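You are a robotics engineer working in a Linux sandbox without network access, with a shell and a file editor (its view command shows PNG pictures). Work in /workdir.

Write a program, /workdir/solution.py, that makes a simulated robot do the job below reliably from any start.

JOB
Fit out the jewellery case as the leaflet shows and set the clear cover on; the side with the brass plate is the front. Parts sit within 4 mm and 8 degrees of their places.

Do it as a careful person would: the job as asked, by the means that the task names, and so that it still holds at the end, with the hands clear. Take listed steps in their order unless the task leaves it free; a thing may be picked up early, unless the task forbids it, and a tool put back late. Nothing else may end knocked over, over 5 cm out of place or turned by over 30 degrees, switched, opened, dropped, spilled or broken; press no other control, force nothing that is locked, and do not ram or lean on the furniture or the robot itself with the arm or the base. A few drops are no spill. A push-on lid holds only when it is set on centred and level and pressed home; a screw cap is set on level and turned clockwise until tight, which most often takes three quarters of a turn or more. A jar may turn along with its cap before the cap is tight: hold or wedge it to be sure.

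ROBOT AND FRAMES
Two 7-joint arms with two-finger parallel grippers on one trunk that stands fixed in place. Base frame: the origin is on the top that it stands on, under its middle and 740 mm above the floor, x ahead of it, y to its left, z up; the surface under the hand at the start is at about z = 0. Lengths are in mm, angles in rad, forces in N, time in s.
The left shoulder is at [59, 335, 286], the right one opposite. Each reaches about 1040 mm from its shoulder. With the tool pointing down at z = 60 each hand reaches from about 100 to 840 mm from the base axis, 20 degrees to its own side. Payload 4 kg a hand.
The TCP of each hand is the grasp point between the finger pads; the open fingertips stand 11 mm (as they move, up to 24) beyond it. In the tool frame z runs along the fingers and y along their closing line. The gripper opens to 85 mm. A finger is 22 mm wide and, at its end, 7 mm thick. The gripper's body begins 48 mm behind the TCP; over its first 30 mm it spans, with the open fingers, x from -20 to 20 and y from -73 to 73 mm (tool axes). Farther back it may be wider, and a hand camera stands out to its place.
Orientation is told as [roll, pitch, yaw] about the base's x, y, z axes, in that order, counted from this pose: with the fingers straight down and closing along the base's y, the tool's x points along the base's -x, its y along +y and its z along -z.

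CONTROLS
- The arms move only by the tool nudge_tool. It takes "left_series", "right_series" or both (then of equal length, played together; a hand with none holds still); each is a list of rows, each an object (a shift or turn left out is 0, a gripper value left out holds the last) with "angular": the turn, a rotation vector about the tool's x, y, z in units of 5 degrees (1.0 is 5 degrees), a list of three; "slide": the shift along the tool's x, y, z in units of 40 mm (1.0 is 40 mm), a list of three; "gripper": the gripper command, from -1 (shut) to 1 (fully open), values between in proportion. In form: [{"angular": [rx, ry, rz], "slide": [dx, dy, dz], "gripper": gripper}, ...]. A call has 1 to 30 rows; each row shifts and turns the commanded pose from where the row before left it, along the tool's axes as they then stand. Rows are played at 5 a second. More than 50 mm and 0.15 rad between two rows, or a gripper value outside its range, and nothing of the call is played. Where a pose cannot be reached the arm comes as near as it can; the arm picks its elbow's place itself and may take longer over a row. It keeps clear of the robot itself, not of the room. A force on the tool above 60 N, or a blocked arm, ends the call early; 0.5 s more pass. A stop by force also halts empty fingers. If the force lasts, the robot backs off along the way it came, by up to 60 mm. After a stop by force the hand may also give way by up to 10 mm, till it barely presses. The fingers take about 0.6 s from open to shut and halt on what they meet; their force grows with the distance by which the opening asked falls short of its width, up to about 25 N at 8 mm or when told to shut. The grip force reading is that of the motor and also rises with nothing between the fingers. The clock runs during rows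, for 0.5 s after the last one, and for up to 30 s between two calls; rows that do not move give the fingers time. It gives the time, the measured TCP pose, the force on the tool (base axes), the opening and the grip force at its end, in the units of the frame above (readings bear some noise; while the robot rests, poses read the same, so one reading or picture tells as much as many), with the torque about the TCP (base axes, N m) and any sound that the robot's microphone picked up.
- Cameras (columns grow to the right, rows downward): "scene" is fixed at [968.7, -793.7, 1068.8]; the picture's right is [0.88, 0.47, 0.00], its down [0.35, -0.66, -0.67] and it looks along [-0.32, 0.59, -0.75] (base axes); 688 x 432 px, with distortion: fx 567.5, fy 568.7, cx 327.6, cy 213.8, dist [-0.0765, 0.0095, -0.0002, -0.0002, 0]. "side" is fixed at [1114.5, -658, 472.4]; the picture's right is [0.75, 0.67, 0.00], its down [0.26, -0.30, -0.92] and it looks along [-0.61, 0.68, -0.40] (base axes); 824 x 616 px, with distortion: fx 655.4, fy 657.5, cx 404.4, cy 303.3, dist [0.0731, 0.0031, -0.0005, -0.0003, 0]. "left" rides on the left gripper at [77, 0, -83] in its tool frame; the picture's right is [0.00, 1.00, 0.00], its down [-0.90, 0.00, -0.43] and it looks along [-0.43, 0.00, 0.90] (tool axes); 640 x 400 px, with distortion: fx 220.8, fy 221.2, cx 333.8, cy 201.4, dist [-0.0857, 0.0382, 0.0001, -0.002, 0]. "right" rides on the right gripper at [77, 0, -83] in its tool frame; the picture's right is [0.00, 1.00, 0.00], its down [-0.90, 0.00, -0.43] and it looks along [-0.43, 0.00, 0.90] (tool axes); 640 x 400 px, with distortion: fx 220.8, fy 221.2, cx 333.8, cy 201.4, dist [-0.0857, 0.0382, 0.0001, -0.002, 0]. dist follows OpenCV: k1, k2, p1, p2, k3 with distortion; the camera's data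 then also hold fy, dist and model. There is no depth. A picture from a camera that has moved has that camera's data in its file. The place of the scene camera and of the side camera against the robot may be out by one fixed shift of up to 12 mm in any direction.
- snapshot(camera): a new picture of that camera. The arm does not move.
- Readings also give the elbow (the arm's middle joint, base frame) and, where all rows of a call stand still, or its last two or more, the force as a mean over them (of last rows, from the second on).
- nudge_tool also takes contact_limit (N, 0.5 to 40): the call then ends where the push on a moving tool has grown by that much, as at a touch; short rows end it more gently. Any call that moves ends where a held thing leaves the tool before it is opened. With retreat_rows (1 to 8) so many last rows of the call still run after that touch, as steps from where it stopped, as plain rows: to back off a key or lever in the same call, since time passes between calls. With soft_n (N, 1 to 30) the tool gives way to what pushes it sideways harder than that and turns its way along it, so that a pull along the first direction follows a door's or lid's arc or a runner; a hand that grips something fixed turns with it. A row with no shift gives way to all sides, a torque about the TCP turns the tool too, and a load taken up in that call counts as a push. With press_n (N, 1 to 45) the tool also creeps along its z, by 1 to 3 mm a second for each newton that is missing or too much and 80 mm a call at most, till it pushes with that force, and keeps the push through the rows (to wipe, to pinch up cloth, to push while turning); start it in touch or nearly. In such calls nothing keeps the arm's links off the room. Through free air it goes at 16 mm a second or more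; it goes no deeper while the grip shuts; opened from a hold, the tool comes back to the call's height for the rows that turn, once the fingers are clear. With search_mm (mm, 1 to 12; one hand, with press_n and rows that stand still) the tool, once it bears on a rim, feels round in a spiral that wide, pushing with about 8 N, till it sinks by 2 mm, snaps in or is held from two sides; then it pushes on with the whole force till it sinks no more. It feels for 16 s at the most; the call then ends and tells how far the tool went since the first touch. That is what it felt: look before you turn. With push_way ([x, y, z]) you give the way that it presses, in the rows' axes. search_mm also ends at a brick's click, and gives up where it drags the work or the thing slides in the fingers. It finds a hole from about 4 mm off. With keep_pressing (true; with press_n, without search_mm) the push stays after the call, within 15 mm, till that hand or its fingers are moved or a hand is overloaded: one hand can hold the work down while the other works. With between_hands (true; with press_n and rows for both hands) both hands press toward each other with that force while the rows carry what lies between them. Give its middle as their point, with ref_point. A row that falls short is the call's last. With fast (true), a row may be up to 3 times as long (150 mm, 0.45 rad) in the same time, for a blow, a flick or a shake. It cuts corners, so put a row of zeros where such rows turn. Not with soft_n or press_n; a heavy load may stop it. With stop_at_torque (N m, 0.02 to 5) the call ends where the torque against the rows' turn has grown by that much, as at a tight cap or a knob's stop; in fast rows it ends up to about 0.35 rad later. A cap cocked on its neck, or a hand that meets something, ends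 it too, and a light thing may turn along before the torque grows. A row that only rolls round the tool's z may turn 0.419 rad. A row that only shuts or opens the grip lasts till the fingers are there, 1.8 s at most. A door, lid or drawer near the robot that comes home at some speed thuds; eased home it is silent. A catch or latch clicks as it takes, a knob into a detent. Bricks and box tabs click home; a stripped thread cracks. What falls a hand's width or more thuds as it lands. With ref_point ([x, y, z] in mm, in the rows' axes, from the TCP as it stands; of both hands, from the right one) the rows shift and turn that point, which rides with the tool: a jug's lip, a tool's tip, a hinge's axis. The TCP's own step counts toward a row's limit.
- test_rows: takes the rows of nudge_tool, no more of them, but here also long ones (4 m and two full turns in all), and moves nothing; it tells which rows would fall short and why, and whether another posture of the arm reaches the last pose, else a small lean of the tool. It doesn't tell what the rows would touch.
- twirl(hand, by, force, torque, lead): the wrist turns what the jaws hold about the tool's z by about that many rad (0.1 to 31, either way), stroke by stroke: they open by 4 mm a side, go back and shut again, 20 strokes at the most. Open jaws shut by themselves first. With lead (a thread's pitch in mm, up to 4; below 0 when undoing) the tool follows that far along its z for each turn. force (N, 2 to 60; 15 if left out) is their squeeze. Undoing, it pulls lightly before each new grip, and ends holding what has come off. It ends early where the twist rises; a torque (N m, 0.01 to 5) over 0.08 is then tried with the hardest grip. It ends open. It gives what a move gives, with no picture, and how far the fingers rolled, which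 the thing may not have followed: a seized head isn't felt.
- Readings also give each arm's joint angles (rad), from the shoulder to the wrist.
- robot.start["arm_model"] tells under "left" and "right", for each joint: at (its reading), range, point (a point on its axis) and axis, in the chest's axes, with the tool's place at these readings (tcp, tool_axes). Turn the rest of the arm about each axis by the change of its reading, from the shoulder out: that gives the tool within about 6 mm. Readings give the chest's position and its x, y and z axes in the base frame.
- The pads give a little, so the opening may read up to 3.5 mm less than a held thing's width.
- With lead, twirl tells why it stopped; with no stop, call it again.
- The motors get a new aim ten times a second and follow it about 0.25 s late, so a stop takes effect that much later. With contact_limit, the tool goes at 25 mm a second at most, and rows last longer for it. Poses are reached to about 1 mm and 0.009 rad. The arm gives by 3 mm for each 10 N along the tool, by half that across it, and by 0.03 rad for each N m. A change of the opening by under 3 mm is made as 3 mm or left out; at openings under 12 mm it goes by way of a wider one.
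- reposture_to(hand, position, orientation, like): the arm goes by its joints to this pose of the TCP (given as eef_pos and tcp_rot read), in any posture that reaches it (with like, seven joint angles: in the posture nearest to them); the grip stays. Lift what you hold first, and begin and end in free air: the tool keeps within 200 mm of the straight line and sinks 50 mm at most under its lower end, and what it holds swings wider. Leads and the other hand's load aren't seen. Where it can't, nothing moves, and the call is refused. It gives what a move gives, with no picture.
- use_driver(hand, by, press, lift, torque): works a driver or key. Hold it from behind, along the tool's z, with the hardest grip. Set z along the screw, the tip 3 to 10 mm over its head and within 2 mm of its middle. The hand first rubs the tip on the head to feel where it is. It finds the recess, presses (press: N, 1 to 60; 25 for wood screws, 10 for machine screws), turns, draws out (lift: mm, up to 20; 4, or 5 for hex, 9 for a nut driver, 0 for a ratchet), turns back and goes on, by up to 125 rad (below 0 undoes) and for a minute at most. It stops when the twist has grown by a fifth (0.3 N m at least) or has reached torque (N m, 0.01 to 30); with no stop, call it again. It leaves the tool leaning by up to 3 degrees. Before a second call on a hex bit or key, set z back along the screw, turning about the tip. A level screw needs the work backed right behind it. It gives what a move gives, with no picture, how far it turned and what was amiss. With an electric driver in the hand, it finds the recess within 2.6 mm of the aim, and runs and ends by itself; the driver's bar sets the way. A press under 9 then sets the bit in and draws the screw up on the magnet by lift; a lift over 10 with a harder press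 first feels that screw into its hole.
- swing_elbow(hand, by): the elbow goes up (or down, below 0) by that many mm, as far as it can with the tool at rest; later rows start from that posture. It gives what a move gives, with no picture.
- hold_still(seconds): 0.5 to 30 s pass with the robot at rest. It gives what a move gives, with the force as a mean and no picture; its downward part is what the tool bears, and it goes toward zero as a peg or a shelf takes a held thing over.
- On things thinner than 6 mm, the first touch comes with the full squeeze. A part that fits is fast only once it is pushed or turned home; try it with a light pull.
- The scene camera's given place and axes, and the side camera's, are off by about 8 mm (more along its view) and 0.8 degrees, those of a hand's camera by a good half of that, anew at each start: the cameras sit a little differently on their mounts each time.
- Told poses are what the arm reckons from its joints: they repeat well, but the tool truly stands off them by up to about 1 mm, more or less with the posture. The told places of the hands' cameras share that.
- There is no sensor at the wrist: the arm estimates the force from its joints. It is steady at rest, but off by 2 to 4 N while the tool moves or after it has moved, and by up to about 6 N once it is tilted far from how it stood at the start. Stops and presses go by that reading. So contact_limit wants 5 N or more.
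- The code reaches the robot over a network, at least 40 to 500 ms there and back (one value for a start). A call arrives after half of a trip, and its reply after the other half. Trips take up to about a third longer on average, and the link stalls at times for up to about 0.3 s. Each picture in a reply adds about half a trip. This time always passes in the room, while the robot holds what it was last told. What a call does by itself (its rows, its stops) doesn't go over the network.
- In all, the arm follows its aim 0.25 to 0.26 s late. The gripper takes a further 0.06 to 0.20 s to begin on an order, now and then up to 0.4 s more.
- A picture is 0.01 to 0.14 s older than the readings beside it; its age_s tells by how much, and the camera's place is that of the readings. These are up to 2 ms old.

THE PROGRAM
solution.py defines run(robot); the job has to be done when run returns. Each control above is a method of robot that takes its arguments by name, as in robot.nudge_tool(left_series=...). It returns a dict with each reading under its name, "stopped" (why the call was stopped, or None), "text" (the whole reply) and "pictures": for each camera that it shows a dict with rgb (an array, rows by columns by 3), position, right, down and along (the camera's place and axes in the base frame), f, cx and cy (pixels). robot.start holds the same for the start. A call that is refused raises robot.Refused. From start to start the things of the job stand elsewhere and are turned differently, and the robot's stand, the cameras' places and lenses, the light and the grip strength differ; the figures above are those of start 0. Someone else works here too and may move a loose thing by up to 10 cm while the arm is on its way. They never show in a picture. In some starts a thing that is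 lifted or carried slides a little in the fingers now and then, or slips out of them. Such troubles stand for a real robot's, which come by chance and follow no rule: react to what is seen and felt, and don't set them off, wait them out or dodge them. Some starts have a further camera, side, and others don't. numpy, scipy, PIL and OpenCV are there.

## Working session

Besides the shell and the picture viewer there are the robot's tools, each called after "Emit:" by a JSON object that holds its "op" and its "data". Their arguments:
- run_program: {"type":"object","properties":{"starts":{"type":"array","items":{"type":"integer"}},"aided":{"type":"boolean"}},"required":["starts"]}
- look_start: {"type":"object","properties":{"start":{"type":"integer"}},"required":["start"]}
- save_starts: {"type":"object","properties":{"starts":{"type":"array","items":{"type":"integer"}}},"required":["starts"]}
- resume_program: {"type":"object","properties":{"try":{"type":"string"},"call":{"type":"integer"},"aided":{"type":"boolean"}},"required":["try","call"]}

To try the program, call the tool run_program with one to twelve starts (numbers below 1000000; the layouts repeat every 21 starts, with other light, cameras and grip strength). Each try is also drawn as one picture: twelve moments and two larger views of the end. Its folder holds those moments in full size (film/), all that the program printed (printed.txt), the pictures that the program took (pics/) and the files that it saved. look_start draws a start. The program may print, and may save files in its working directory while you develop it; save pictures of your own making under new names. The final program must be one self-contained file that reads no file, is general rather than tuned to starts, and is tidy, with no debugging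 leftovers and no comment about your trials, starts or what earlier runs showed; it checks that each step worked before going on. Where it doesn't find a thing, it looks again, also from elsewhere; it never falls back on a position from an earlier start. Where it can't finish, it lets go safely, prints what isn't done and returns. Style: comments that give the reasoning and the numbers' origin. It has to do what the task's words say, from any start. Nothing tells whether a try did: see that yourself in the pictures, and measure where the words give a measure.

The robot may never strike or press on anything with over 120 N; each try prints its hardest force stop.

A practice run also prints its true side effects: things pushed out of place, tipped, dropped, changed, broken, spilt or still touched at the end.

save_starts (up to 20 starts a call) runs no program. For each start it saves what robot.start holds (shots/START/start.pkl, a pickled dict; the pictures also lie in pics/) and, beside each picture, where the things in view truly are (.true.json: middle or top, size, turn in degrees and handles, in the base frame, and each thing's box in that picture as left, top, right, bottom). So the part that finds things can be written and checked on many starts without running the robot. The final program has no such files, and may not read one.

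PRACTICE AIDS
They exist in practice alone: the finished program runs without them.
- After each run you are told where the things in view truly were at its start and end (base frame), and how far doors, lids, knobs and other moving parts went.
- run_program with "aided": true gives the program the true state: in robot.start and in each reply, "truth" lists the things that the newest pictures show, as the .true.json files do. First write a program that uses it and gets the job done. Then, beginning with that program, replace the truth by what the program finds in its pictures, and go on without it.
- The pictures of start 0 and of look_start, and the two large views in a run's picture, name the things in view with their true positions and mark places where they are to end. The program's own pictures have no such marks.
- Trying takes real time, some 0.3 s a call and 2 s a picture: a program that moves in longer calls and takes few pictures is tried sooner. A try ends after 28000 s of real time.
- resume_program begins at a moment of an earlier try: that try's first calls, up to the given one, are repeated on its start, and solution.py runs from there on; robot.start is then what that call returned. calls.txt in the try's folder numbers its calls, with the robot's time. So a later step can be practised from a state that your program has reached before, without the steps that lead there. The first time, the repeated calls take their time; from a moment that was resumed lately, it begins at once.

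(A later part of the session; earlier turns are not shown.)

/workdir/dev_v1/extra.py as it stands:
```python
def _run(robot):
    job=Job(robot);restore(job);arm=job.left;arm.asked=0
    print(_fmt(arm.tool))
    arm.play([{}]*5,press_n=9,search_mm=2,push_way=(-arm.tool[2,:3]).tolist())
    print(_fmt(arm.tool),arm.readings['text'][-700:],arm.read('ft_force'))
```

```bash
cd /workdir; cat dev/p5_arm.py dev/p6_grips.py; cat dev/devhooks.py dev/dv.py dev/extra.py
```

```text
# --------------------------------------------------------------------------------------- arms

class Trouble(Exception):
    """A step did not work; the job looks again and tries anew."""


class Arm:
    """One arm, with its camera and what it holds."""

    # From robot.start["arm_model"]: shoulder to elbow, elbow to wrist, wrist to TCP.
    UPPER, FORE, WRIST = 420.8, 314.3, 309.5
    REACH = 722.0  # from the shoulder to the wrist; the arm is straight at 735

    def __init__(self, robot, side, readings):
        self.robot, self.side, self.readings, self.eye = robot, side, readings, Eye()
        model = robot.start["arm_model"][side]
        self.shoulder = np.add(model["point"][1], robot.start["chest position"])
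        self.roll_sign = -np.sign(np.dot(model["axis"][6], model["tool_axes"][2]))
        self.home = pointing_down((400, math.copysign(540, self.shoulder[1]), 320), math.pi)
        self.asked = self.load = None

    def read(self, name):
        return np.array(self.readings[f"{self.side}_{name}"], float)

    @property
    def tool(self):
        return pose(self.read("eef_pos"), Rotation.from_euler("xyz", self.read("tcp_rot")).as_matrix() @ DOWN)

    @property
    def gap(self):
        return float(self.read("finger_gap"))

    def look(self):
        return View(self.robot.snapshot(camera=self.side)["pictures"][self.side], self.eye, self.tool, self.gap)

    def wrist(self, T):
        """From the shoulder to the wrist, for a tool pose or an array of them."""
        return T[..., :3, 3] - self.WRIST * T[..., :3, 2] - self.shoulder

    def posture(self, T):
        """For tool poses, with the elbow at its highest: the upper arm's slope, the wrist's bend and its roll."""
        wrist = self.wrist(T)
        stretch = norm(wrist, axis=-1, keepdims=True)
        slope = np.arcsin(wrist[..., 2:] / stretch) + np.arccos(np.clip(
            (self.UPPER ** 2 + stretch ** 2 - self.FORE ** 2) / (2 * self.UPPER * stretch), -1, 1))
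        elbow = self.UPPER * np.concatenate([np.cos(slope) * unit(wrist[..., :2]), np.sin(slope)], axis=-1)
        x, y, z = np.einsum("...i,...ij->j...", unit(wrist - elbow), T[..., :3, :3])
        return slope[..., 0], np.arccos(np.clip(z, -1, 1)), np.arctan2(y, x)

    def within_reach(self, T, spare=0.0):
        """The pose, drawn toward the shoulder as far as needed."""
        wrist = self.wrist(T)
        excess = norm(wrist[:2]) - math.sqrt((self.REACH + spare) ** 2 - wrist[2] ** 2)
        return shift(*-max(excess, 0) * unit(wrist[:2])) @ T

    def at_height(self, T, z):
        return T if abs(z - T[2, 3]) < 1 else self.within_reach(shift(z=z - T[2, 3]) @ T)

    def play(self, rows, **options):
        """Plays rows; gives why they were stopped, or None."""
        for k in range(0, len(rows), 30):
            self.readings.update(self.robot.nudge_tool(**{f"{self.side}_series": rows[k:k + 30]}, **options))
            if self.readings["stopped"]:
                note("STOP", self.readings["stopped"].split(";")[0], self.tool, self.gap, self.read("ft_force"))  # dev
                return self.readings["stopped"]
        return None

    def path(self, start, goal, step, turns):
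        """Poses step mm apart on the straight way to goal, with so many extra turns about the vertical."""
        change, way = goal @ inv(start), goal[:3, 3] - start[:3, 3]
        yaw = math.atan2(change[1, 0] - change[0, 1], change[0, 0] + change[1, 1]) + turns * 2 * math.pi
        rest = rotvec(inv(start) @ turn(z=-yaw) @ goal)
        count = math.ceil(max(norm(way) / step, (abs(yaw) + norm(rest)) / min(0.145, step / 100), 1e-9))
        poses = [self.within_reach(pose(start[:3, 3] + t * way, (turn(z=t * yaw) @ start @ turn(*t * rest))[:3, :3]), 5)
                 for t in np.linspace(0, 1, count + 1)[1:]]
        longest = norm(np.diff([start, *poses], axis=0)[:, :3, 3], axis=1).max()
        return poses if longest < 49 else self.path(start, goal, step / 2, turns)  # a row has 50 mm at most

    def move(self, *goals, step=40.0, **options):
        """Goes straight from goal to goal in rows of step mm; gives why it was stopped, or None."""
        poses, roll = [self.tool], self.roll_sign * self.read("joint angles")[6]
        for goal in goals:
            # The last joint ends at a roll of 175 degrees: go the way round that stays farthest from it.
            rolls = {turns: np.unwrap(np.r_[roll, self.posture(np.array(self.path(poses[-1], goal, 40, turns)))[2]])
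                     for turns in (0, -1, 1)}
            turns = min(rolls, key=lambda turns: abs(rolls[turns][1:]).max())
            poses, roll = poses + self.path(poses[-1], goal, step, turns), rolls[turns][-1]
        rows = [inv(before) @ after for before, after in zip(poses, poses[1:])]
        return self.play([{"slide": (row[:3, 3] / 40).tolist(), "angular": (rotvec(row) / (5 * DEG)).tolist()}
                          for row in rows], **options)

    def go(self, *goals, **options):
        """A move through free air: a stop, or not getting there, is a trouble."""
        for path in (goals, goals[-1:], goals[-1:]):
            stopped = self.move(*path, **options)
            if stopped:
                raise Trouble(f"the {self.side} arm was {stopped.split(';')[0]}")
            if self.load and not self.load.grip.holds(self.gap):
                raise Trouble(f"the {self.load.shape.name} slipped out of the fingers")
            self.raise_elbow()
            miss = inv(goals[-1]) @ self.tool
            if norm(miss[:3, 3]) < 5 and norm(rotvec(miss)) < 0.03:
                return
            note("not there", miss, self.read("joint angles"), [float(a) for a in self.posture(self.tool)])  # dev
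        raise Trouble(f"the {self.side} arm fell short of its goal")

    def raise_elbow(self):
        """An elbow that has sunk to the side could sweep the leaflet."""
        along, out = unit(self.wrist(self.tool)), self.read("elbow") - self.shoulder
        out -= along * (out @ along)
        sunk = norm(out) * norm(along[:2]) - out[2]
        if sunk > 0.25 * norm(out):
            note("elbow", sunk, norm(out), self.tool, self.read("joint angles"), [float(a) for a in self.posture(self.tool)])  # dev
            self.readings.update(self.robot.swing_elbow(hand=self.side, by=float(sunk)))

    def set_gap(self, gap):
        """Asks for an opening (0 for a full squeeze) and waits till the fingers rest."""
        if gap != self.asked:
            self.play([{"gripper": min(1.0, gap / 42.5 - 1)}, {}, {}])
            self.asked = gap
        return self.gap


# -------------------------------------------------------------------------------------- grips

class Grip:
    """A way to hold a shape: the tool's pose in the shape's frame, and the width between the pads."""

    def __init__(self, closing, approach, tips, width, cost=0.0, seats=False, give=4.0):
        self.T = pose(tips - tip_reach(width) * approach, np.stack([np.cross(closing, approach), closing, approach], 1))
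        self.width, self.cost = width, cost
        self.seats = seats  # whether the part can be put in the case like this
        self.give = give    # how much less than the width the opening may read

    def holds(self, gap):
        return max(1.5, self.width - self.give) < gap < self.width + 4


@functools.lru_cache(None)
def grips(shape):
    x, y, z = axes = np.eye(3)
    if shape in (LONG, SHORT):
        # By the top half, between two crossings, with one end about under the camera.
        ahead = 25.5 if shape is LONG else -20.0
        return [Grip(s * y, -z, (-s * ahead, 0, -1), 4, seats=True) for s in (-1, 1)]
    if shape in (CONE, COVER):
        tips, width = ((0, 0, 22), 19) if shape is CONE else ((0, 0, 62), 22)
        frames = [(turn(z=k * math.pi / 4) @ turn(x=tilt * DEG), k, tilt) for k in range(8) for tilt in range(-60, 61, 10)]
        return [Grip(T[:3, 0], -T[:3, 2], tips, width, k % 2, abs(tilt) <= 20) for T, k, tilt in frames]
    found = []
    for k, sign, angle, depth in itertools.product(range(3), (-1, 1), np.arange(36) * 10 * DEG, (11.5, 22)):
        approach = turn(*angle * axes[k])[:3, :3] @ axes[k - 1]
        surface = -shape.solids[0].span(np.zeros(3), -approach[None])[1] * approach
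        # Seated, only the top 11 mm of a roll or pillow stand over the rim, so only they can be held.
        seats = k == 0 and depth < 12 and approach[2] < -0.93
        found.append(Grip(sign * axes[k], approach, surface + depth * approach, 2 * shape.high[k],
                          k + (depth < 12 and not seats), seats, 14 if shape is PILLOW else 4))
    return found


@functools.lru_cache(None)
def hand_points(gap):
    """Points over the gripper, its camera and the wrist, in the tool's frame."""
    solids = [*gripper(gap), box((38, 98), (-25, 25), (-125, -68)), box((-45, 45), (-45, 45), (-350, -170))]
    return np.vstack([np.linspace(a, b, 2 + int(norm(b - a) / 5)) for solid in solids for a, b, _, _ in solid.edges()])


def way_in(T):
    """The way that the open fingers come down round a part: as plumb as their planes allow."""
    return unit(np.array([0, 0, -1]) + T[2, 1] * T[:3, 1])


def strain(arm, T):
    """How awkward tool poses (an array of them) are for an arm; infinite where they are out of reach."""
    wrist, tilt = arm.wrist(T), np.arccos(np.clip(-T[..., 2, 2], -1, 1))
    stretch = np.maximum(norm(wrist, axis=-1), norm(wrist + (0, 0, 50), axis=-1))  # with room to lift
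    slope, bend, roll = arm.posture(T)
    # A flatter upper arm grazes the leaflet; the wrist flips round when straight and ends at 2.04 rad.
    possible = (stretch < arm.REACH) & (slope > 0.26) & (bend > 0.5) & (bend < 1.9) & (abs(roll) < 2.2) & (tilt < 66 * DEG)
    return np.where(possible, tilt / (8 * DEG) + (roll / (90 * DEG)) ** 2 + 1.5 * ramp(stretch, 660, arm.REACH), np.inf)


# ---- dev hooks
import time, pickle, os, traceback
_log=[None];_n=[0];_t0=time.time();_calls=[0];_pics=[]
def _fmt(a):
    if isinstance(a,np.ndarray) and a.shape==(4,4): return '<%.1f %.1f %.1f|%.1f %.1f %.1f>'%(*a[:3,3],*Rotation.from_matrix(a[:3,:3]).as_euler('xyz',degrees=True))
    if isinstance(a,np.ndarray): return str(a.round(1))
    if isinstance(a,(float,np.floating)): return '%.2f'%a
    if isinstance(a,(list,tuple)): return '['+' '.join(map(_fmt,a))+']'
    return str(a)
def note(*a):
    if _log[0] is None: _log[0]=open('log.txt','w')
    _log[0].write('%d %ds '%(_calls[0],time.time()-_t0)+' '.join(map(_fmt,a))+'\n');_log[0].flush()
def show(views,items,others=()):
    for v in views:
        z=2;im=cv2.resize((255*(v.rgb/255)**.8)[:,:,::-1].astype(np.uint8),None,fx=z,fy=z,interpolation=cv2.INTER_CUBIC)
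        for sh,T in items:
            P,n,off,st=find_edges(v,sh,T,2,[o for o in others if o.shape is not sh or norm(o.T-T)>3]);q=v.project(apply(T,sh.points[P]))
            for a,o,s in zip(q,off,st): cv2.circle(im,tuple(((a+.5)*z).astype(int).tolist()),1,(0,255,0) if s>5 and abs(o)<1 else (0,0,255),-1)
        _n[0]+=1;cv2.imwrite('s%03d.jpg'%_n[0],im);note('    pic s%03d view %d'%(_n[0],getattr(v,'number',-1)))
_look=Arm.look
def _look2(self):
    v=_look(self);v.number=len(_pics)
    _pics.append(dict(rgb=v.rgb.astype(np.uint8),position=v.told[:3,3],right=v.told[:3,0],down=v.told[:3,1],along=v.told[:3,2],f=v.focal[0],fy=v.focal[1],cx=v.centre[0],cy=v.centre[1],dist=v.dist,tool=v.tool,gap=v.gap,hand=self.side,tag='',fix=self.eye.fix.copy(),truth=_truth[0]));return v
Arm.look=_look2
_run=run;_truth=[None];_state=None
_NAMES={'cover':'case cover','case':'jewellery case'}
def true(th):
    tt=[t for t in (_truth[0] or []) if t['name']==_NAMES.get(th.shape.name,th.shape.name)]
    if not tt: return ''
    m=th.middle;t=min(tt,key=lambda t:norm(m-t['centre']))
    return 'ERR(%.0f %.0f %.0f|%.0f tilt %.0f/%s)'%(*(m-t['centre']),(heading(th.T[:,0])/DEG-t['yaw']+90)%180-90,lean(th.T)/DEG,t.get('tilt'))
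_SH={s.name:s for s,_ in STEPS};_ck={}
def checkpoint(job):
    note('====',len(job.seated),STEPS[len(job.seated)][0].name if len(job.seated)<len(STEPS) else '')
    _ck[_calls[0]]=dict(case=job.case.T,back=job.back,loose=[(t.shape.name,t.T) for t in job.loose],seated=[(s.name,T) for s,T in job.seated],
        arms=[(a.eye.fix,a.eye.table,a.asked) for a in job.arms],start=_start[0])
    pickle.dump(_ck,open('ck.pkl','wb'))
def restore(job):
    if not _state: return False
    job.case=Thing(CASE,_state['case']);job.back=_state['back'];job.loose=[Thing(_SH[n],T) for n,T in _state['loose']];job.seated=[(_SH[n],T) for n,T in _state['seated']]
    for a,(f,t,k) in zip(job.arms,_state['arms']): a.eye.fix,a.eye.table,a.asked,a.eye.doubt=f,t,k,1.5
    return True
_start=[None]
def run(robot):
    _start[0]=_state['start'] if _state else {k:v for k,v in robot.start.items() if k in('arm_model','chest position')}
    if _state: _calls[0]=_state['call']
    class Rec:
        start={**_start[0],**robot.start};Refused=robot.Refused
        def __getattr__(s,name):
            def f(**k):
                _calls[0]+=1;r=getattr(robot,name)(**k)
                if 'truth' in r and name=='snapshot': _truth[0]=r['truth']
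                return r
            return f
    try: _run(Rec())
    except Exception as e:
        note(traceback.format_exc());print('CRASH',repr(e))
    finally:
        note('end');pickle.dump(dict(pics=_pics,truth=robot.start.get('truth')),open('data.pkl','wb'))
# dev helpers: load collected data as Views, draw overlays
import pickle,glob,os,sys,time
exec(''.join(open(f).read() for f in sorted(glob.glob('/workdir/dev/p[0-9]_*.py'))))
from mont import mont
np.set_printoptions(suppress=True,linewidth=200,precision=2)
RUNS=sorted(os.path.dirname(f).split('/')[-1] for f in glob.glob('/workdir/runs/009*/data.pkl'))
def tpose(t,dz=0): return shift(*t['centre'])@shift(z=dz)@turn(z=t['yaw']*DEG)
def loadrun(r,cal=True):
    d=pickle.load(open(f'/workdir/runs/{r}/data.pkl','rb'));eyes={'left':Eye(),'right':Eye()};V=[]
    for p in d['pics']:
        v=View(p,eyes[p['hand']],p['tool'],p['gap']);v.tag=p['tag'];v.hand=p['hand'];V.append(v)
    for p in d['pics']:
        if cal and 'fix' in p and abs(p['fix']-np.eye(4)).max()>0: eyes[p['hand']].fix=p['fix'];eyes[p['hand']].doubt=1.5
    f=f'/workdir/runs/{r}/cal.pkl'
    if cal and os.path.exists(f):
        c=pickle.load(open(f,'rb'))
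        for h in eyes: eyes[h].fix=c[h];eyes[h].doubt=1.5
    return V,eyes,d['truth']
def draw(v,items,z=2,crop=None,gam=.8,mask=False,reach=2):
    im=(255*(v.rgb/255)**gam)[:,:,::-1].astype(np.uint8)
    if mask:
        g=np.stack(np.meshgrid(np.arange(640.),np.arange(400.)),-1);im[~v.free(g),1]+=50
    x0=y0=0
    if crop:
        sh,T=items[0];q=v.project(apply(T,(sh.low+sh.high)/2));x0=int(np.clip(q[0]-crop[0]/2,0,640-crop[0]));y0=int(np.clip(q[1]-crop[1]/2,0,400-crop[1]));im=im[y0:y0+crop[1],x0:x0+crop[0]]
    im=cv2.resize(im,None,fx=z,fy=z,interpolation=cv2.INTER_CUBIC)
    for sh,T in items:
        P,n,off,st=find_edges(v,sh,T,reach);q=v.project(apply(T,sh.points[P]))
        for a,o,s in zip(q,off,st):
            a=((a-[x0,y0]+.5)*z).astype(int);cv2.circle(im,tuple(a.tolist()),1 if z>2 else 0,(0,255,0) if s>5 and abs(o)<1 else (0,0,255),-1)
    return im

def note(*a): pass
def show(*a): pass
def P(x,y,z,a,b,c): return pose((x,y,z),Rotation.from_euler('xyz',(a,b,c),degrees=True).as_matrix())
def F(a): return '<%.1f %.1f %.1f|%.1f %.1f %.1f>'%(*a[:3,3],*Rotation.from_matrix(a[:3,:3]).as_euler('xyz',degrees=True))
def true(*a): return ''
_SH={s.name:s for s,_ in STEPS}
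def fakejob(run,call):
    st=pickle.load(open(f'/workdir/runs/{run}/ck.pkl','rb'))[call]
    class R: start=st['start']
    job=Job(R);job.case=Thing(CASE,st['case']);job.back=st['back'];job.loose=[Thing(_SH[n],T) for n,T in st['loose']];job.seated=[(_SH[n],T) for n,T in st['seated']]
    return job

# ---- scenario: drop things on purpose and photograph them
import random
_sc=[]
def _truth_things(name): return [t for t in (_truth[0] or []) if t['name']==_NAMES.get(name,name)]
def _shoot(job,shape,near,tag):
    arm=min(job.arms,key=lambda a:norm(a.shoulder[:2]-near[:2]))
    job.travel(arm,arm.within_reach(pointing_down((max(near[0],job.back+90),near[1],230),math.pi)));arm.set_gap(85);arm.look()
    tt=_truth_things(shape.name)
    if not tt: note('LOST',tag);return
    t=min(tt,key=lambda t:norm(np.array(t['centre'][:2])-near[:2]));note('DROPPED',tag,shape.name,near,t)
    if t['centre'][2]<-5: return
    th=Thing(shape,shift(*t['centre'])@turn(z=t['yaw']*DEG)@shift(*-shape.middle))
    out=heading(th.middle-arm.shoulder)+math.pi;yaw=(t['yaw']+(0 if shape in DIVIDERS else 90))*DEG
    yaw=out+(yaw-out+math.pi/2)%math.pi-math.pi/2
    job.loose.append(th)
    vs=job.close_views(arm,th,pointing_down(th.middle,yaw))
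    _sc.append(dict(tag=tag,name=shape.name,views=[v.number for v in vs],truth=t,case=job.case.T,seated=len(job.seated),loose=[(x.shape.name,x.T) for x in job.loose if x is not th]))
    th.dropped=True
def _drop(job,shape,where,rng):
    things=[t for t in job.loose if t.shape is shape and not hasattr(t,'dropped')]
    seat=next(T for s,T in STEPS if s is shape)
    plans=[(*job.plan(t,seat),t) for t in things];plans=[p for p in plans if p[1]]
    if not plans: return
    _,move,th=min(plans,key=lambda p:p[0]);arm=move.arm
    job.inspect(arm,th,th.T@move.grip.T);_,move=job.plan(th,seat)
    if not move: return
    arm=move.arm;job.pick(th,move);a=arm.tool
    b=job.case.T@shift(z=54)@move.seat@inv(arm.load.held)
    f={'near':rng.uniform(0,.2),'mid':rng.uniform(.35,.65),'case':rng.uniform(.85,1.)}[where]
    ps=[a]+arm.path(a,b,10,0);g=ps[int(f*(len(ps)-1))].copy();g[2,3]=b[2,3]
    if where=='case': g[:2,3]+=[rng.uniform(-20,20),rng.uniform(-20,20)]
    job.travel(arm,g);near=apply(arm.tool@arm.load.held,shape.middle);arm.load=None
    d=inv(arm.tool)[:3,:3]@unit((b-a)[:3,3]*(1,1,0))*rng.choice((0,.4,.8))*(where!='case')
    arm.play([{'slide':d.tolist(),'gripper':1.0},{'slide':d.tolist()},{},{},{}]);arm.asked=85
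    _shoot(job,shape,near,where)
def _run(robot):
    job=Job(robot);job.get_bearings();rng=random.Random(int(1000*abs(robot.start['left_eef_pos'][0])));variant=rng.random()<.5
    try:
        for th in list(job.loose):
            if th.shape in(ROLL,PILLOW) and lean(th.T)>.1: job.loose.remove(th);_shoot(job,th.shape,th.middle,'start')
        if variant:
            todo=[(LONG,rng.choice(('near','mid','case'))),(SHORT,'near'),(SHORT,'mid'),(ROLL,'near'),(PILLOW,'near'),(CONE,'near'),(ROLL,'mid'),(COVER,'near')]
        else:
            for k in range(rng.choice((2,3))): job.advance(*STEPS[len(job.seated)])
            if rng.random()<.5: todo=[(SHORT,'case'),(ROLL,'near'),(CONE,'mid'),(PILLOW,'mid'),(COVER,'mid')]
            else:
                while len(job.seated)<5: job.advance(*STEPS[len(job.seated)])
                todo=[(ROLL,'case'),(CONE,'case'),(PILLOW,'case'),(ROLL,'near'),(COVER,'case')]
        for shape,where in todo:
            try:
                if shape is COVER: _sc.append(dict(tag='survey',views=[v.number for v in job.survey()],case=job.case.T,seated=len(job.seated)))
                _drop(job,shape,where,rng)
            except Trouble as e: note('TROUBLE',e);job.free_hands()
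    finally:
        pickle.dump(_sc,open('sc.pkl','wb'))
```

```bash
cd /workdir; cat dev/p7_job.py; cat dev/brief.sh dev/mont.py; nproc; free -g
```

```text
# ------------------------------------------------------------------------------------ the job

HALF_TURN = turn(z=math.pi)  # every part looks the same after it

# A planned move of a part, either to a rest (a pose in the base frame) or to its seat (in the case's).
Move = collections.namedtuple("Move", "arm grip opening rest seat")

# A held part: its pose in the tool's and in the camera's frame, and where it was taken from.
Load = collections.namedtuple("Load", "shape grip held seen origin")


def way_into_seat(shape, seat, near):
    """The poses by which a part goes into its seat, in the case's frame; near is its end (+-1) in sight."""
    if shape in DIVIDERS:
        # Only 0.6 mm is free at each end. So one end dips in first, well short of its wall, and
        # slides up against it; then the other end has all the room and is lowered.
        corner = shift(near * shape.high[0], 0, -12)
        dipped = corner @ turn(y=near * 9 / (2 * shape.high[0])) @ inv(corner)
        steps = ((-1.6, 3, dipped), (-1.6, -5, dipped), (1.0, -5, dipped), (1.0, -6, np.eye(4)), (0.3, -9, np.eye(4)))
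        return [seat @ shift(near * x, 0, RIM - FLOOR + z) @ T for x, z, T in steps]
    if shape is ROLL and seat[1, 3] < -33.5:
        # The first roll of a cell comes down clear of the wall and is pushed to it, to make room.
        return [shift(0, y, z) @ seat for y, z in ((3, RIM - FLOOR + 4), (3, 8), (-1, 8), (-0.3, 5))]
    return [shift(z=RIM - FLOOR + 4) @ seat]


class Job:
    def __init__(self, robot):
        readings = dict(robot.start)
        self.left, self.right = self.arms = [Arm(robot, side, readings) for side in ("left", "right")]
        self.case = None
        self.back = 230.0  # the x of the leaflet's foot
        self.loose = []    # the parts that are still to go in
        self.seated = []   # (shape, pose in the case's frame) of those that are in

    def things(self, *but):
        """All that is known to be on the bench."""
        inside = [Thing(shape, self.case.T @ T) for shape, T in self.seated]
        return [thing for thing in (self.case, *inside, *self.loose) if thing and thing not in but]

    # ---- getting about

    def clear(self, T, gap, things, margin=2.5):
        """Whether the hand can come down to the pose T, at that opening, and touch nothing."""
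        points = apply(T, hand_points(round(gap)))
        x, _, z = points.T
        # The leaflet rises at 62 degrees to 265 mm; the baskets beside it are 86 high and 150 deep.
        if (z < np.clip(1.9 * (self.back + 12 - x), BOARD + 1.5, 280)).any():
            return False
        if ((hand_points(round(gap))[:, 2] < -66) & (x < self.back + 150) & (z < 92)).any():
            return False
        points = np.vstack([points[z < 95 - up] - up * way_in(T) for up in (0, 10, 25, 45)])
        for thing in things:
            near = points[norm(points - thing.middle, axis=1) < thing.shape.radius + margin]
            if len(near) and thing.distance(near).min() < margin:
                return False
        return True

    def travel(self, arm, goal):
        """Goes up, over and down to goal, once the other arm is out of the way."""
        for other in self.arms:
            if other is not arm and norm(other.tool[:3, 3] - other.home[:3, 3]) > 10:
                other.go(other.at_height(other.tool, 320), other.home)
        points, radius = hand_points(round(arm.gap)), 60
        points = points[points[:, 2] > -130]
        if arm.load:
            corners = apply(arm.load.held, arm.load.shape.corners)
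            points, radius = np.vstack([points, corners]), max(radius, norm(corners[:, :2], axis=1).max() + 15)
        hang = max(-(points @ T[2, :3]).min() for T in (arm.tool, goal))
        start, end = arm.tool[:3, 3] * (1, 1, 0), goal[:3, 3] * (1, 1, 0)
        way, top = unit(end - start), RIM
        for thing in self.things():
            outline = apply(thing.T, thing.shape.points)
            aside = outline * (1, 1, 0) - start
            aside -= np.outer(np.clip(aside @ way, 0, norm(end - start)), way)
            top = outline[norm(aside, axis=1) < radius, 2].max(initial=top)
        height = max(top + 18 + hang, arm.tool[2, 3], goal[2, 3])
        up = arm.at_height(arm.tool, height)
        out = shift(x=max(0, self.back + radius - up[0, 3]) if arm.load else 0) @ up  # to turn clear of the leaflet
        arm.go(up, out, arm.at_height(goal, height), goal)

    # ---- finding the case and the parts

    def survey(self):
        """Pictures of the whole bench, from higher than the leaflet."""
        views = []
        for arm, inner, outer in ((self.right, -40, -310), (self.left, 180, 450)):
            for x, y in ((430, inner), (590, inner), (590, outer), (430, outer)):
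                self.travel(arm, arm.within_reach(pointing_down((x, y, 310), math.pi)))
                arm.set_gap(85)
                views.append(arm.look())
        return views

    def circle_case(self, arm):
        """Pictures of the case from above, turned three ways, and from outside its long sides."""
        T = self.case.T
        out = heading(T[:3, 3] - arm.shoulder)
        places = [(twist * DEG, T[:2, 3], z, 0) for twist, z in ((70, 130), (180, 170), (290, 130))]
        for normal in (T[:2, 1], -T[:2, 1]):
            if normal[0] > -0.5:  # the side toward the robot is too close to the leaflet
                twist = np.clip((heading(normal) - out + math.pi) % (2 * math.pi), 70 * DEG, 290 * DEG)
                places.append((twist, T[:2, 3] + 190 * normal, 130, 77))  # the camera is 77 mm off the TCP
        views = []
        for twist, place, z, back in sorted(places, key=lambda entry: entry[0]):
            self.travel(arm, arm.within_reach(pointing_down((*place, z), out + twist) @ shift(x=-back)))
            views.append(arm.look())
        return views

    def brass(self, views, side):
        """How much yellower and lighter the plinth's side is over the plate's 60 mm than beside it.

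        It comes to under 0.15 at the back and over 0.45 at the front; None if no view shows it.
        """
        x, z = np.meshgrid(np.arange(-60, 61, 3), (3.5, 5, 6.5))
        face = apply(self.case.T, np.stack([x, 0 * x + 82.5 * side, z], axis=-1))
        results = []
        for view in views:
            way, pixels = apply(inv(self.case.T), view.pose[:3, 3]) - (0, 82 * side, 5), view.project(face)
            if 8 * view.focal[0] * side * way[1] / (way @ way) > 2 and view.free(pixels).mean() > 0.9:
                logs = np.log(view.read(view.rgb, pixels) + 6)
                gold = 2 * logs[..., 1] - logs[..., 2]
                results.append(np.median(gold[abs(x) < 26]) - np.median(gold[abs(x) > 34]))
        return np.median(results) if results else None

    def get_bearings(self):
        """Finds the case and its front, how the cameras sit on their mounts, and all the parts."""
        views = self.survey()
        self.back = leaflet_edge(views)
        x, y, yaw, _ = footprints(CASE, views, self.bench, 1)[0]
        self.case = Thing(CASE, shift(x, y) @ turn(z=yaw))
        close = []
        for arm in (self.right, self.left):
            close += self.circle_case(arm)
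            own = [view for view in views + close if view.eye is arm.eye]
            self.case.T, support = fit(CASE, own, self.case.T, (0.003, 0.003, 0.5, 50, 50, 0.7),
                                       (20, 14, 10, 6, 4, 2.5, 2, 1.5, 1.5), eye=arm.eye)
            arm.eye.doubt = 1.5
            note("calibrated", arm.side, support, arm.eye.fix, self.case.T, true(self.case))  # dev
        gold = [self.brass(close, side) for side in (-1, 1)]
        note("gold", gold, "back", self.back)  # dev
        if np.argmax([0.3 if value is None else value for value in gold]):
            self.case.T = self.case.T @ HALF_TURN
        self.take_stock(views)

    @property
    def bench(self):
        return self.back, 800, -560, 700

    def take_stock(self, views):
        """Searches the bench for all parts that aren't in the case yet."""
        self.loose = []
        for shape, count in collections.Counter(shape for shape, _ in STEPS[len(self.seated):]).items():
            self.loose += search(shape, views, self.bench, count, self.things())
        for thing in self.loose: note("found", thing.shape.name, thing.T, true(thing))  # dev

    def fit_case(self, views, T, reaches, others=()):
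        """Fits the case, with what is in it, from the pose T on; gives its pose and least support."""
        shape = case_with(min(len(self.seated), 4))
        others = [*others, *(Thing(other, T @ seat) for other, seat in self.seated[4:])]
        T, _ = fit(shape, views, laid_flat(CASE, T, 0), UPRIGHT, reaches, others=others)
        return T, least_support(shape, views, T, others)

    def track_case(self, views, others=()):
        """Measures the case anew, as it slides when pushed; False if it isn't about where it was."""
        T, support = self.fit_case(views, self.case.T, (8, 5, 3, 2, 1.5), others)
        note("  case", support, inv(self.case.T) @ T, true(Thing(CASE, T)))  # dev
        if support < 0.55: show(views, [(CASE, T)])  # dev
        if support > 0.55:  # it comes to over 0.65 in its place and under 0.5 beside it
            self.case.T = T
        return support > 0.55

    def find_case(self, views):
        """Finds the case anew, as someone may have moved it; its front is where it turned least."""
        guesses = [self.case.T]
        for x, y, yaw, _ in footprints(CASE, views, self.bench, 2):
            guesses += [shift(x, y) @ turn(z=yaw + k * math.pi / 2) for k in range(4)
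                        if math.cos(yaw + k * math.pi / 2 - heading(self.case.T[:, 0])) > 0]
        fits = [self.fit_case(nearest_views(views, T[:3, 3], 2), T, (14, 10, 6, 4, 2.5, 2, 1.5)) for T in guesses]
        T, support = max(fits, key=lambda result: result[1])
        note("  find case", fits, true(Thing(CASE, T)))  # dev
        if support < 0.4:
            raise Trouble("the case is not to be seen")
        self.case.T = T

    def close_views(self, arm, thing, T):
        """Pictures of a thing from either side and from over it, the hand turned as in the pose T."""
        top = apply(thing.T, thing.shape.corners)[:, 2].max()
        over = pointing_down((*T[:2, 3], top + 55), heading(T[:3, 1]) - math.pi / 2)
        goals = sorted((over @ shift(-45, y) for y in (-115, 115)), key=lambda T: norm((T - arm.tool)[:3, 3]))
        views = []
        for goal in (over, *goals) if norm(arm.tool[:2, 3] - T[:2, 3]) < 20 else (*goals, over):
            while not self.clear(arm.within_reach(goal), 85, self.things(), 12):
                goal = shift(4, 0, 10) @ goal
            self.travel(arm, arm.within_reach(goal))
            arm.set_gap(85)
            views.append(arm.look())
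        return views

    def inspect(self, arm, thing, T):
        """Measures a loose part from close by, the hand turned as in the pose T."""
        views, others = self.close_views(arm, thing, T), self.things(thing)
        T, merit = refit(thing.shape, views, thing.T, others, (12, 8, 6, 4, 2.5, 2, 1.5))
        note("inspect", thing.shape.name, T, merit, "was", thing.T, true(Thing(thing.shape, T)))  # dev
        if merit < 0.65:
            T, merit = max((T, merit), fit_at(thing.shape, views, *apply(T, thing.shape.middle)[:2], heading(T[:, 0]), others),
                           key=lambda result: result[1])
            note("  again", T, merit, true(Thing(thing.shape, T)))  # dev
        show(views, [(thing.shape, T)], others)  # dev
        if merit < FOUND:
            raise Trouble(f"the {thing.shape.name} is not where it was")
        thing.T = T

    # ---- planning

    def free_spots(self, thing):
        """Places where a board is seen to be bare, with room for a part, the roomiest first."""
        arm = min(self.arms, key=lambda arm: norm(arm.shoulder - thing.middle))
        over = pointing_down((*(thing.T[:2, 3] + self.case.T[:2, 3]) / 2, 230), math.pi)
        views = []
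        for y in (-70, 70):
            self.travel(arm, arm.within_reach(shift(y=y) @ over))
            views.append(arm.look())
        x, y, board = map_from_above(views, "board", (BOARD,), self.bench)
        cells = np.stack([x, y, 0 * x + BOARD + 14], axis=-1)
        for other in self.things(thing):  # the board shows through the cover
            board[other.distance(cells.reshape(-1, 3)).reshape(x.shape) < 5] = 0
        room = CELL * cv2.distanceTransform((board > 0.7).astype(np.uint8), cv2.DIST_L2, 5)
        spots = []
        while len(spots) < 12 and room.max() > norm(thing.shape.high[:2]) + 4:
            spots.append(cells.reshape(-1, 3)[room.argmax(), :2])
            room[np.hypot(x - spots[-1][0], y - spots[-1][1]) < 35] = 0
        note("spots", spots)  # dev
        return spots

    def plan(self, thing, seat, spots=()):
        """The cost of the easiest way from where a part lies to its seat, and the first move of it.

        The way may lead over rests on the spots, to change hands or to stand the part up. It is
        the shortest path through poses and grips; only the grips on that path are tested for room.
        """
        shape, things, seats = thing.shape, self.things(thing), (seat, seat @ HALF_TURN)
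        attitudes = [np.eye(4)]
        if shape in (ROLL, PILLOW):
            attitudes += [turn(*sign * math.pi / 2 * axis) for sign in (-1, 1) for axis in np.eye(3)[:2]]
        rests = [resting(shape, attitude, *spot, yaw, BOARD)
                 for spot in spots for attitude in attitudes for yaw in np.arange(12) * 30 * DEG]
        poses = np.array([thing.T, *rests, *(self.case.T @ T for T in seats)])
        holds = list(itertools.product(self.arms, grips(shape)))
        tools = poses[:, None] @ np.array([grip.T for grip in grips(shape)])
        cost = np.hstack([np.where(abs(tools[..., 2, 1]) < 0.35, strain(arm, tools), np.inf) for arm in self.arms])
        cost += [grip.cost / 2 for _, grip in holds]
        cost[1:-2] += np.repeat(0.2 * np.arange(len(spots)), 12 * len(attitudes))[:, None]
        cost[-2:, [not grip.seats for _, grip in holds]] = np.inf

        @functools.lru_cache(None)
        def opening(at, hold):
            grip = holds[hold][1]
            return next((grip.width + spare for spare in ((18,) if at else (18, 9))
                         if self.clear(poses[at] @ grip.T, grip.width + spare, things, 6 if at else 2.5)), None)

        while True:
            lying = np.r_[np.full(len(rests) + 1, np.inf), 0, 0]  # the cost from each pose on
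            for _ in range(3):
                held = (cost + lying[:, None]).min(axis=0)        # and from each grip on
                lying[:-2] = 10 + (cost[:-2] + held).min(axis=1)
            if lying[0] == np.inf:
                return math.inf, None
            path, at = [], 0
            while at <= len(rests) and len(path) < 6:
                hold = np.argmin(cost[at] + held)
                path.append((at, hold))
                at = np.argmin(cost[:, hold] + lying)
                path.append((at, hold))
            cramped = [step for step in path if step[0] <= len(rests) and not opening(*step)]
            if not cramped:
                to, hold = path[1]
                note("  plan", lying[0], [(holds[h][0].side, poses[a], poses[a] @ holds[h][1].T) for a, h in path] if rests else "")  # dev
                goal = (rests[to - 1], None) if to <= len(rests) else (None, seats[to - len(rests) - 1])
                return lying[0], Move(*holds[hold], opening(0, hold), *goal)
            cost[cramped[0]] = np.inf

    # ---- handling

    def pick(self, thing, move):
        """Grips a part, and measures how it sits in the fingers while it still stands."""
        arm, grip, shape = move.arm, move.grip, thing.shape
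        T = thing.T @ grip.T
        self.travel(arm, shift(*-40 * way_in(T)) @ T)
        arm.set_gap(move.opening)
        arm.go(T, step=5, contact_limit=12)
        gap = arm.set_gap(0)
        note("gripped", shape.name, gap, arm.read("grasp_force"), "aim", T, "off", inv(T) @ arm.tool, arm.read("ft_force"))  # dev
        if not grip.holds(gap):
            raise Trouble(f"the fingers did not close on the {shape.name}")
        view = arm.look()
        axes = view.tool[:3, :3]
        centred = shift(*axes[:, 1] * (axes[:, 1] @ (view.tool - T)[:3, 3])) @ thing.T
        T, support = fit(shape, [view], centred, (0.001, 0.001, 0.03, 1, 2, 0.02), (4, 2.5, 2, 1.5), axes, self.things(thing))
        note("  in hand", support, "moved", inv(centred) @ T, true(Thing(shape, T)))  # dev
        show([view], [(shape, T)], self.things(thing))  # dev
        self.loose.remove(thing)
        arm.load = Load(shape, grip, inv(view.tool) @ T, inv(view.pose) @ T, T)

    def let_go(self, arm):
        """Opens the fingers a little and draws them up off the part."""
        width, arm.load = arm.load.grip.width, None
        arm.set_gap(width + 10)
        arm.go(arm.within_reach(shift(*-35 * way_in(arm.tool)) @ arm.tool), step=15)

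    def set_down(self, arm, rest):
        """Puts the held part down at a pose in the base frame."""
        load = arm.load
        T = rest @ inv(load.held)
        self.travel(arm, shift(z=25) @ T)
        arm.move(shift(z=-6) @ T, step=3, contact_limit=7)
        self.loose.append(Thing(load.shape, arm.tool @ load.held))
        self.let_go(arm)

    def line_up(self, arm, seat, rise):
        """Brings the held part over its seat, by pictures that show both; gives its pose in the tool's frame."""
        load, shape = arm.load, arm.load.shape
        self.travel(arm, self.case.T @ shift(z=rise + 20) @ seat @ inv(load.held))
        for attempt in range(5):
            view = arm.look()
            part = Thing(shape, view.pose @ load.seen)
            if not self.track_case([view], [part]):
                raise Trouble("the case is not where it was")
            axes = view.tool[:3, :3]
            loose, s2 = fit(shape, [view], part.T, (0.002, 0.1, 0.05, 5, 2, 5), (6, 4, 2.5, 2, 1.5), axes)  # dev
            T, support = fit(shape, [view], part.T, (0.001, 0.001, 0.02, 2, 2, 0.02), (3, 2, 1.5), axes)
            note("  held", support, inv(part.T) @ T, "loose", s2, inv(part.T) @ loose, true(Thing(shape, T)))  # dev
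            show([view], [(shape, T), (CASE, self.case.T)], [part, *self.things(self.case)])  # dev
            held = inv(view.tool) @ (part.T if shape is COVER else T)
            goal = self.case.T @ shift(z=rise) @ seat
            note("  miss", inv(goal) @ view.tool @ held)  # dev
            if apart(shape, view.tool @ held, goal) < 3:
                return held
            arm.go(goal @ inv(held))
        raise Trouble(f"the {shape.name} could not be brought over its place")

    def insert(self, arm, seat):
        """Puts the held part into its seat, a pose in the case's frame, and lets go."""
        shape = arm.load.shape
        top = max([RIM] + [apply(T, other.corners)[:, 2].max() for other, T in self.seated if shape is not ROLL])
        held = self.line_up(arm, seat, top + 8 - apply(seat, shape.corners)[:, 2].min())
        poses = [*way_into_seat(shape, seat, np.sign(held[0, 0])), shift(z=-7) @ seat]
        arm.move(*(self.case.T @ T @ inv(held) for T in poses), step=2, contact_limit=8)
        home = (self.case.T @ seat @ inv(held))[2, 3] + 4
        note("  inserted, short by", arm.tool[2, 3] - home + 4, arm.read("ft_force"), arm.gap)  # dev
        # Where it bears on a rim, or on the other half of a joint, feel for the way in.
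        if home < arm.tool[2, 3] < home + (10 if shape in DIVIDERS else 30):
            arm.play([{}] * 5, press_n=9, search_mm=2 if shape in DIVIDERS else 5, push_way=(-arm.tool[2, :3]).tolist())
            arm.move(shift(z=2) @ arm.tool)  # 9 N bend the arm by nearly 3 mm
            note("  searched, short by", arm.tool[2, 3] - home + 4, arm.read("ft_force"), [l for l in arm.readings["text"].splitlines() if "touch" in l])  # dev
        if arm.tool[2, 3] > home: show([arm.look()], [(shape, self.case.T @ seat), (CASE, self.case.T)], [])  # dev
        if arm.tool[2, 3] > home:
            raise Trouble(f"the {shape.name} did not go in")
        self.let_go(arm)

    def check(self, arm, shape, seat):
        """Looks whether a part sits in its seat."""
        thing = Thing(shape, self.case.T @ seat)
        views = self.close_views(arm, thing, arm.tool)
        good = self.track_case(views, [thing]) and sits(shape, views, self.case.T @ seat, self.things())
        show(views, [(shape, self.case.T @ seat), (CASE, self.case.T)], self.things(self.case))  # dev
        if not good:
            raise Trouble(f"the {shape.name} does not sit in its place")
        self.seated.append((shape, seat))

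    def advance(self, shape, seat):
        """Makes one move toward getting a part of that shape into its seat."""
        things, spots = [thing for thing in self.loose if thing.shape is shape], ()
        if not things:
            raise Trouble(f"no {shape.name} is to be seen")
        plans = [(*self.plan(thing, seat), thing) for thing in things]
        if not any(move for _, move, _ in plans):
            spots = self.free_spots(things[0])
            plans = [(*self.plan(thing, seat, spots), thing) for thing in things]
        _, move, thing = min(plans, key=lambda plan: plan[0])
        if not move:
            raise Trouble(f"there is no way to take the {shape.name} to its place")
        self.inspect(move.arm, thing, thing.T @ move.grip.T)
        _, move = self.plan(thing, seat, spots)
        if move:
            self.pick(thing, move)
            if move.seat is None:
                self.set_down(move.arm, move.rest)
            else:
                self.insert(move.arm, move.seat)
                self.check(move.arm, shape, move.seat)

    def free_hands(self):
        """Puts back what a hand still holds."""
        for arm in self.arms:
            if arm.asked == 0:
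                arm.play([{}] * 4)  # fingers that lost a part take a moment to shut
                if arm.load and arm.load.grip.holds(arm.gap):
                    self.set_down(arm, arm.load.origin)
                else:
                    arm.load = None
                    arm.set_gap(min(arm.gap + 10, 85))

    def recover(self):
        """Frees the hands and finds everything anew."""
        self.free_hands()
        views = self.survey()
        self.find_case(views)
        shape, seat = STEPS[len(self.seated)]
        if sits(shape, nearest_views(views, apply(self.case.T, seat[:3, 3]), 2), self.case.T @ seat, self.things()):
            self.seated.append((shape, seat))
        self.take_stock(views)


def run(robot):
    job = Job(robot)
    if not restore(job):  # dev
        job.get_bearings()
    troubles, lost = 0, False
    while len(job.seated) < len(STEPS) and troubles < 6:
        try:
            if lost:
                job.recover()
                lost = False
            else:
                checkpoint(job)  # dev
                job.advance(*STEPS[len(job.seated)])
        except Trouble as trouble:
            note("TROUBLE", trouble)  # dev
            print(trouble)
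            troubles, lost = troubles + 1, True
    for arm in job.arms:
        arm.go(arm.at_height(arm.tool, 320), arm.home)
    print("seated", len(job.seated))
#!/bin/bash
# short digest of a run's log
python3 - "$@" <<'P'
import sys,re
for r in sys.argv[1:]:
    print('#####',r);L=open(f'/workdir/runs/{r}/log.txt').read().splitlines()
    for l in L:
        m=re.search(r'ERR\((\S+) (\S+) (\S+)\|(\S+) tilt (\d+)/(\d+)',l);bad=False
        if m:
            e=[float(x) for x in m.groups()];bad=max(map(abs,e[:3]))>(3 if ' found ' in l else 2) or abs(e[3])>3 or abs(e[4]-e[5])>4
        s=re.search(r'short by (\S+)',l)
        if bad or re.search('TROUBLE|Traceback|Error|again|searched|left the|spots|not there',l) or (s and float(s[1])>3.5) or ('STOP' in l and 'as was asked' not in l): print(l[:210])
    print(L[-1])
P
import sys,cv2,numpy as np
def mont(ims,cols,out,w=None,labels=None):
    h0=max(i.shape[0] for i in ims); w0=max(i.shape[1] for i in ims)
    if w: h0=int(h0*w/w0); 
    rows=(len(ims)+cols-1)//cols
    W=w or w0
    M=np.zeros((rows*h0,cols*W,3),np.uint8)
    for k,i in enumerate(ims):
        if i.ndim==2: i=cv2.cvtColor(i,cv2.COLOR_GRAY2BGR)
        if w: 
            s=min(W/i.shape[1],h0/i.shape[0]); i=cv2.resize(i,None,fx=s,fy=s,interpolation=cv2.INTER_AREA if s<1 else cv2.INTER_CUBIC)[:h0,:W]
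        i=i.copy()
        if labels: cv2.putText(i,str(labels[k]),(4,16),0,0.55,(0,255,255),2)
        M[k//cols*h0:k//cols*h0+i.shape[0],k%cols*W:k%cols*W+i.shape[1]]=i
    cv2.imwrite(out,M)
if __name__=='__main__':
    out,cols,w=sys.argv[1],int(sys.argv[2]),int(sys.argv[3])
    mont([cv2.imread(f) for f in sys.argv[4:]],cols,out,w or None,[f.split('/')[-1][:-4] for f in sys.argv[4:]])
2
               total        used        free      shared  buff/cache   available
Mem:               3           0           3           0           0           3
Swap:              0           0           0
```

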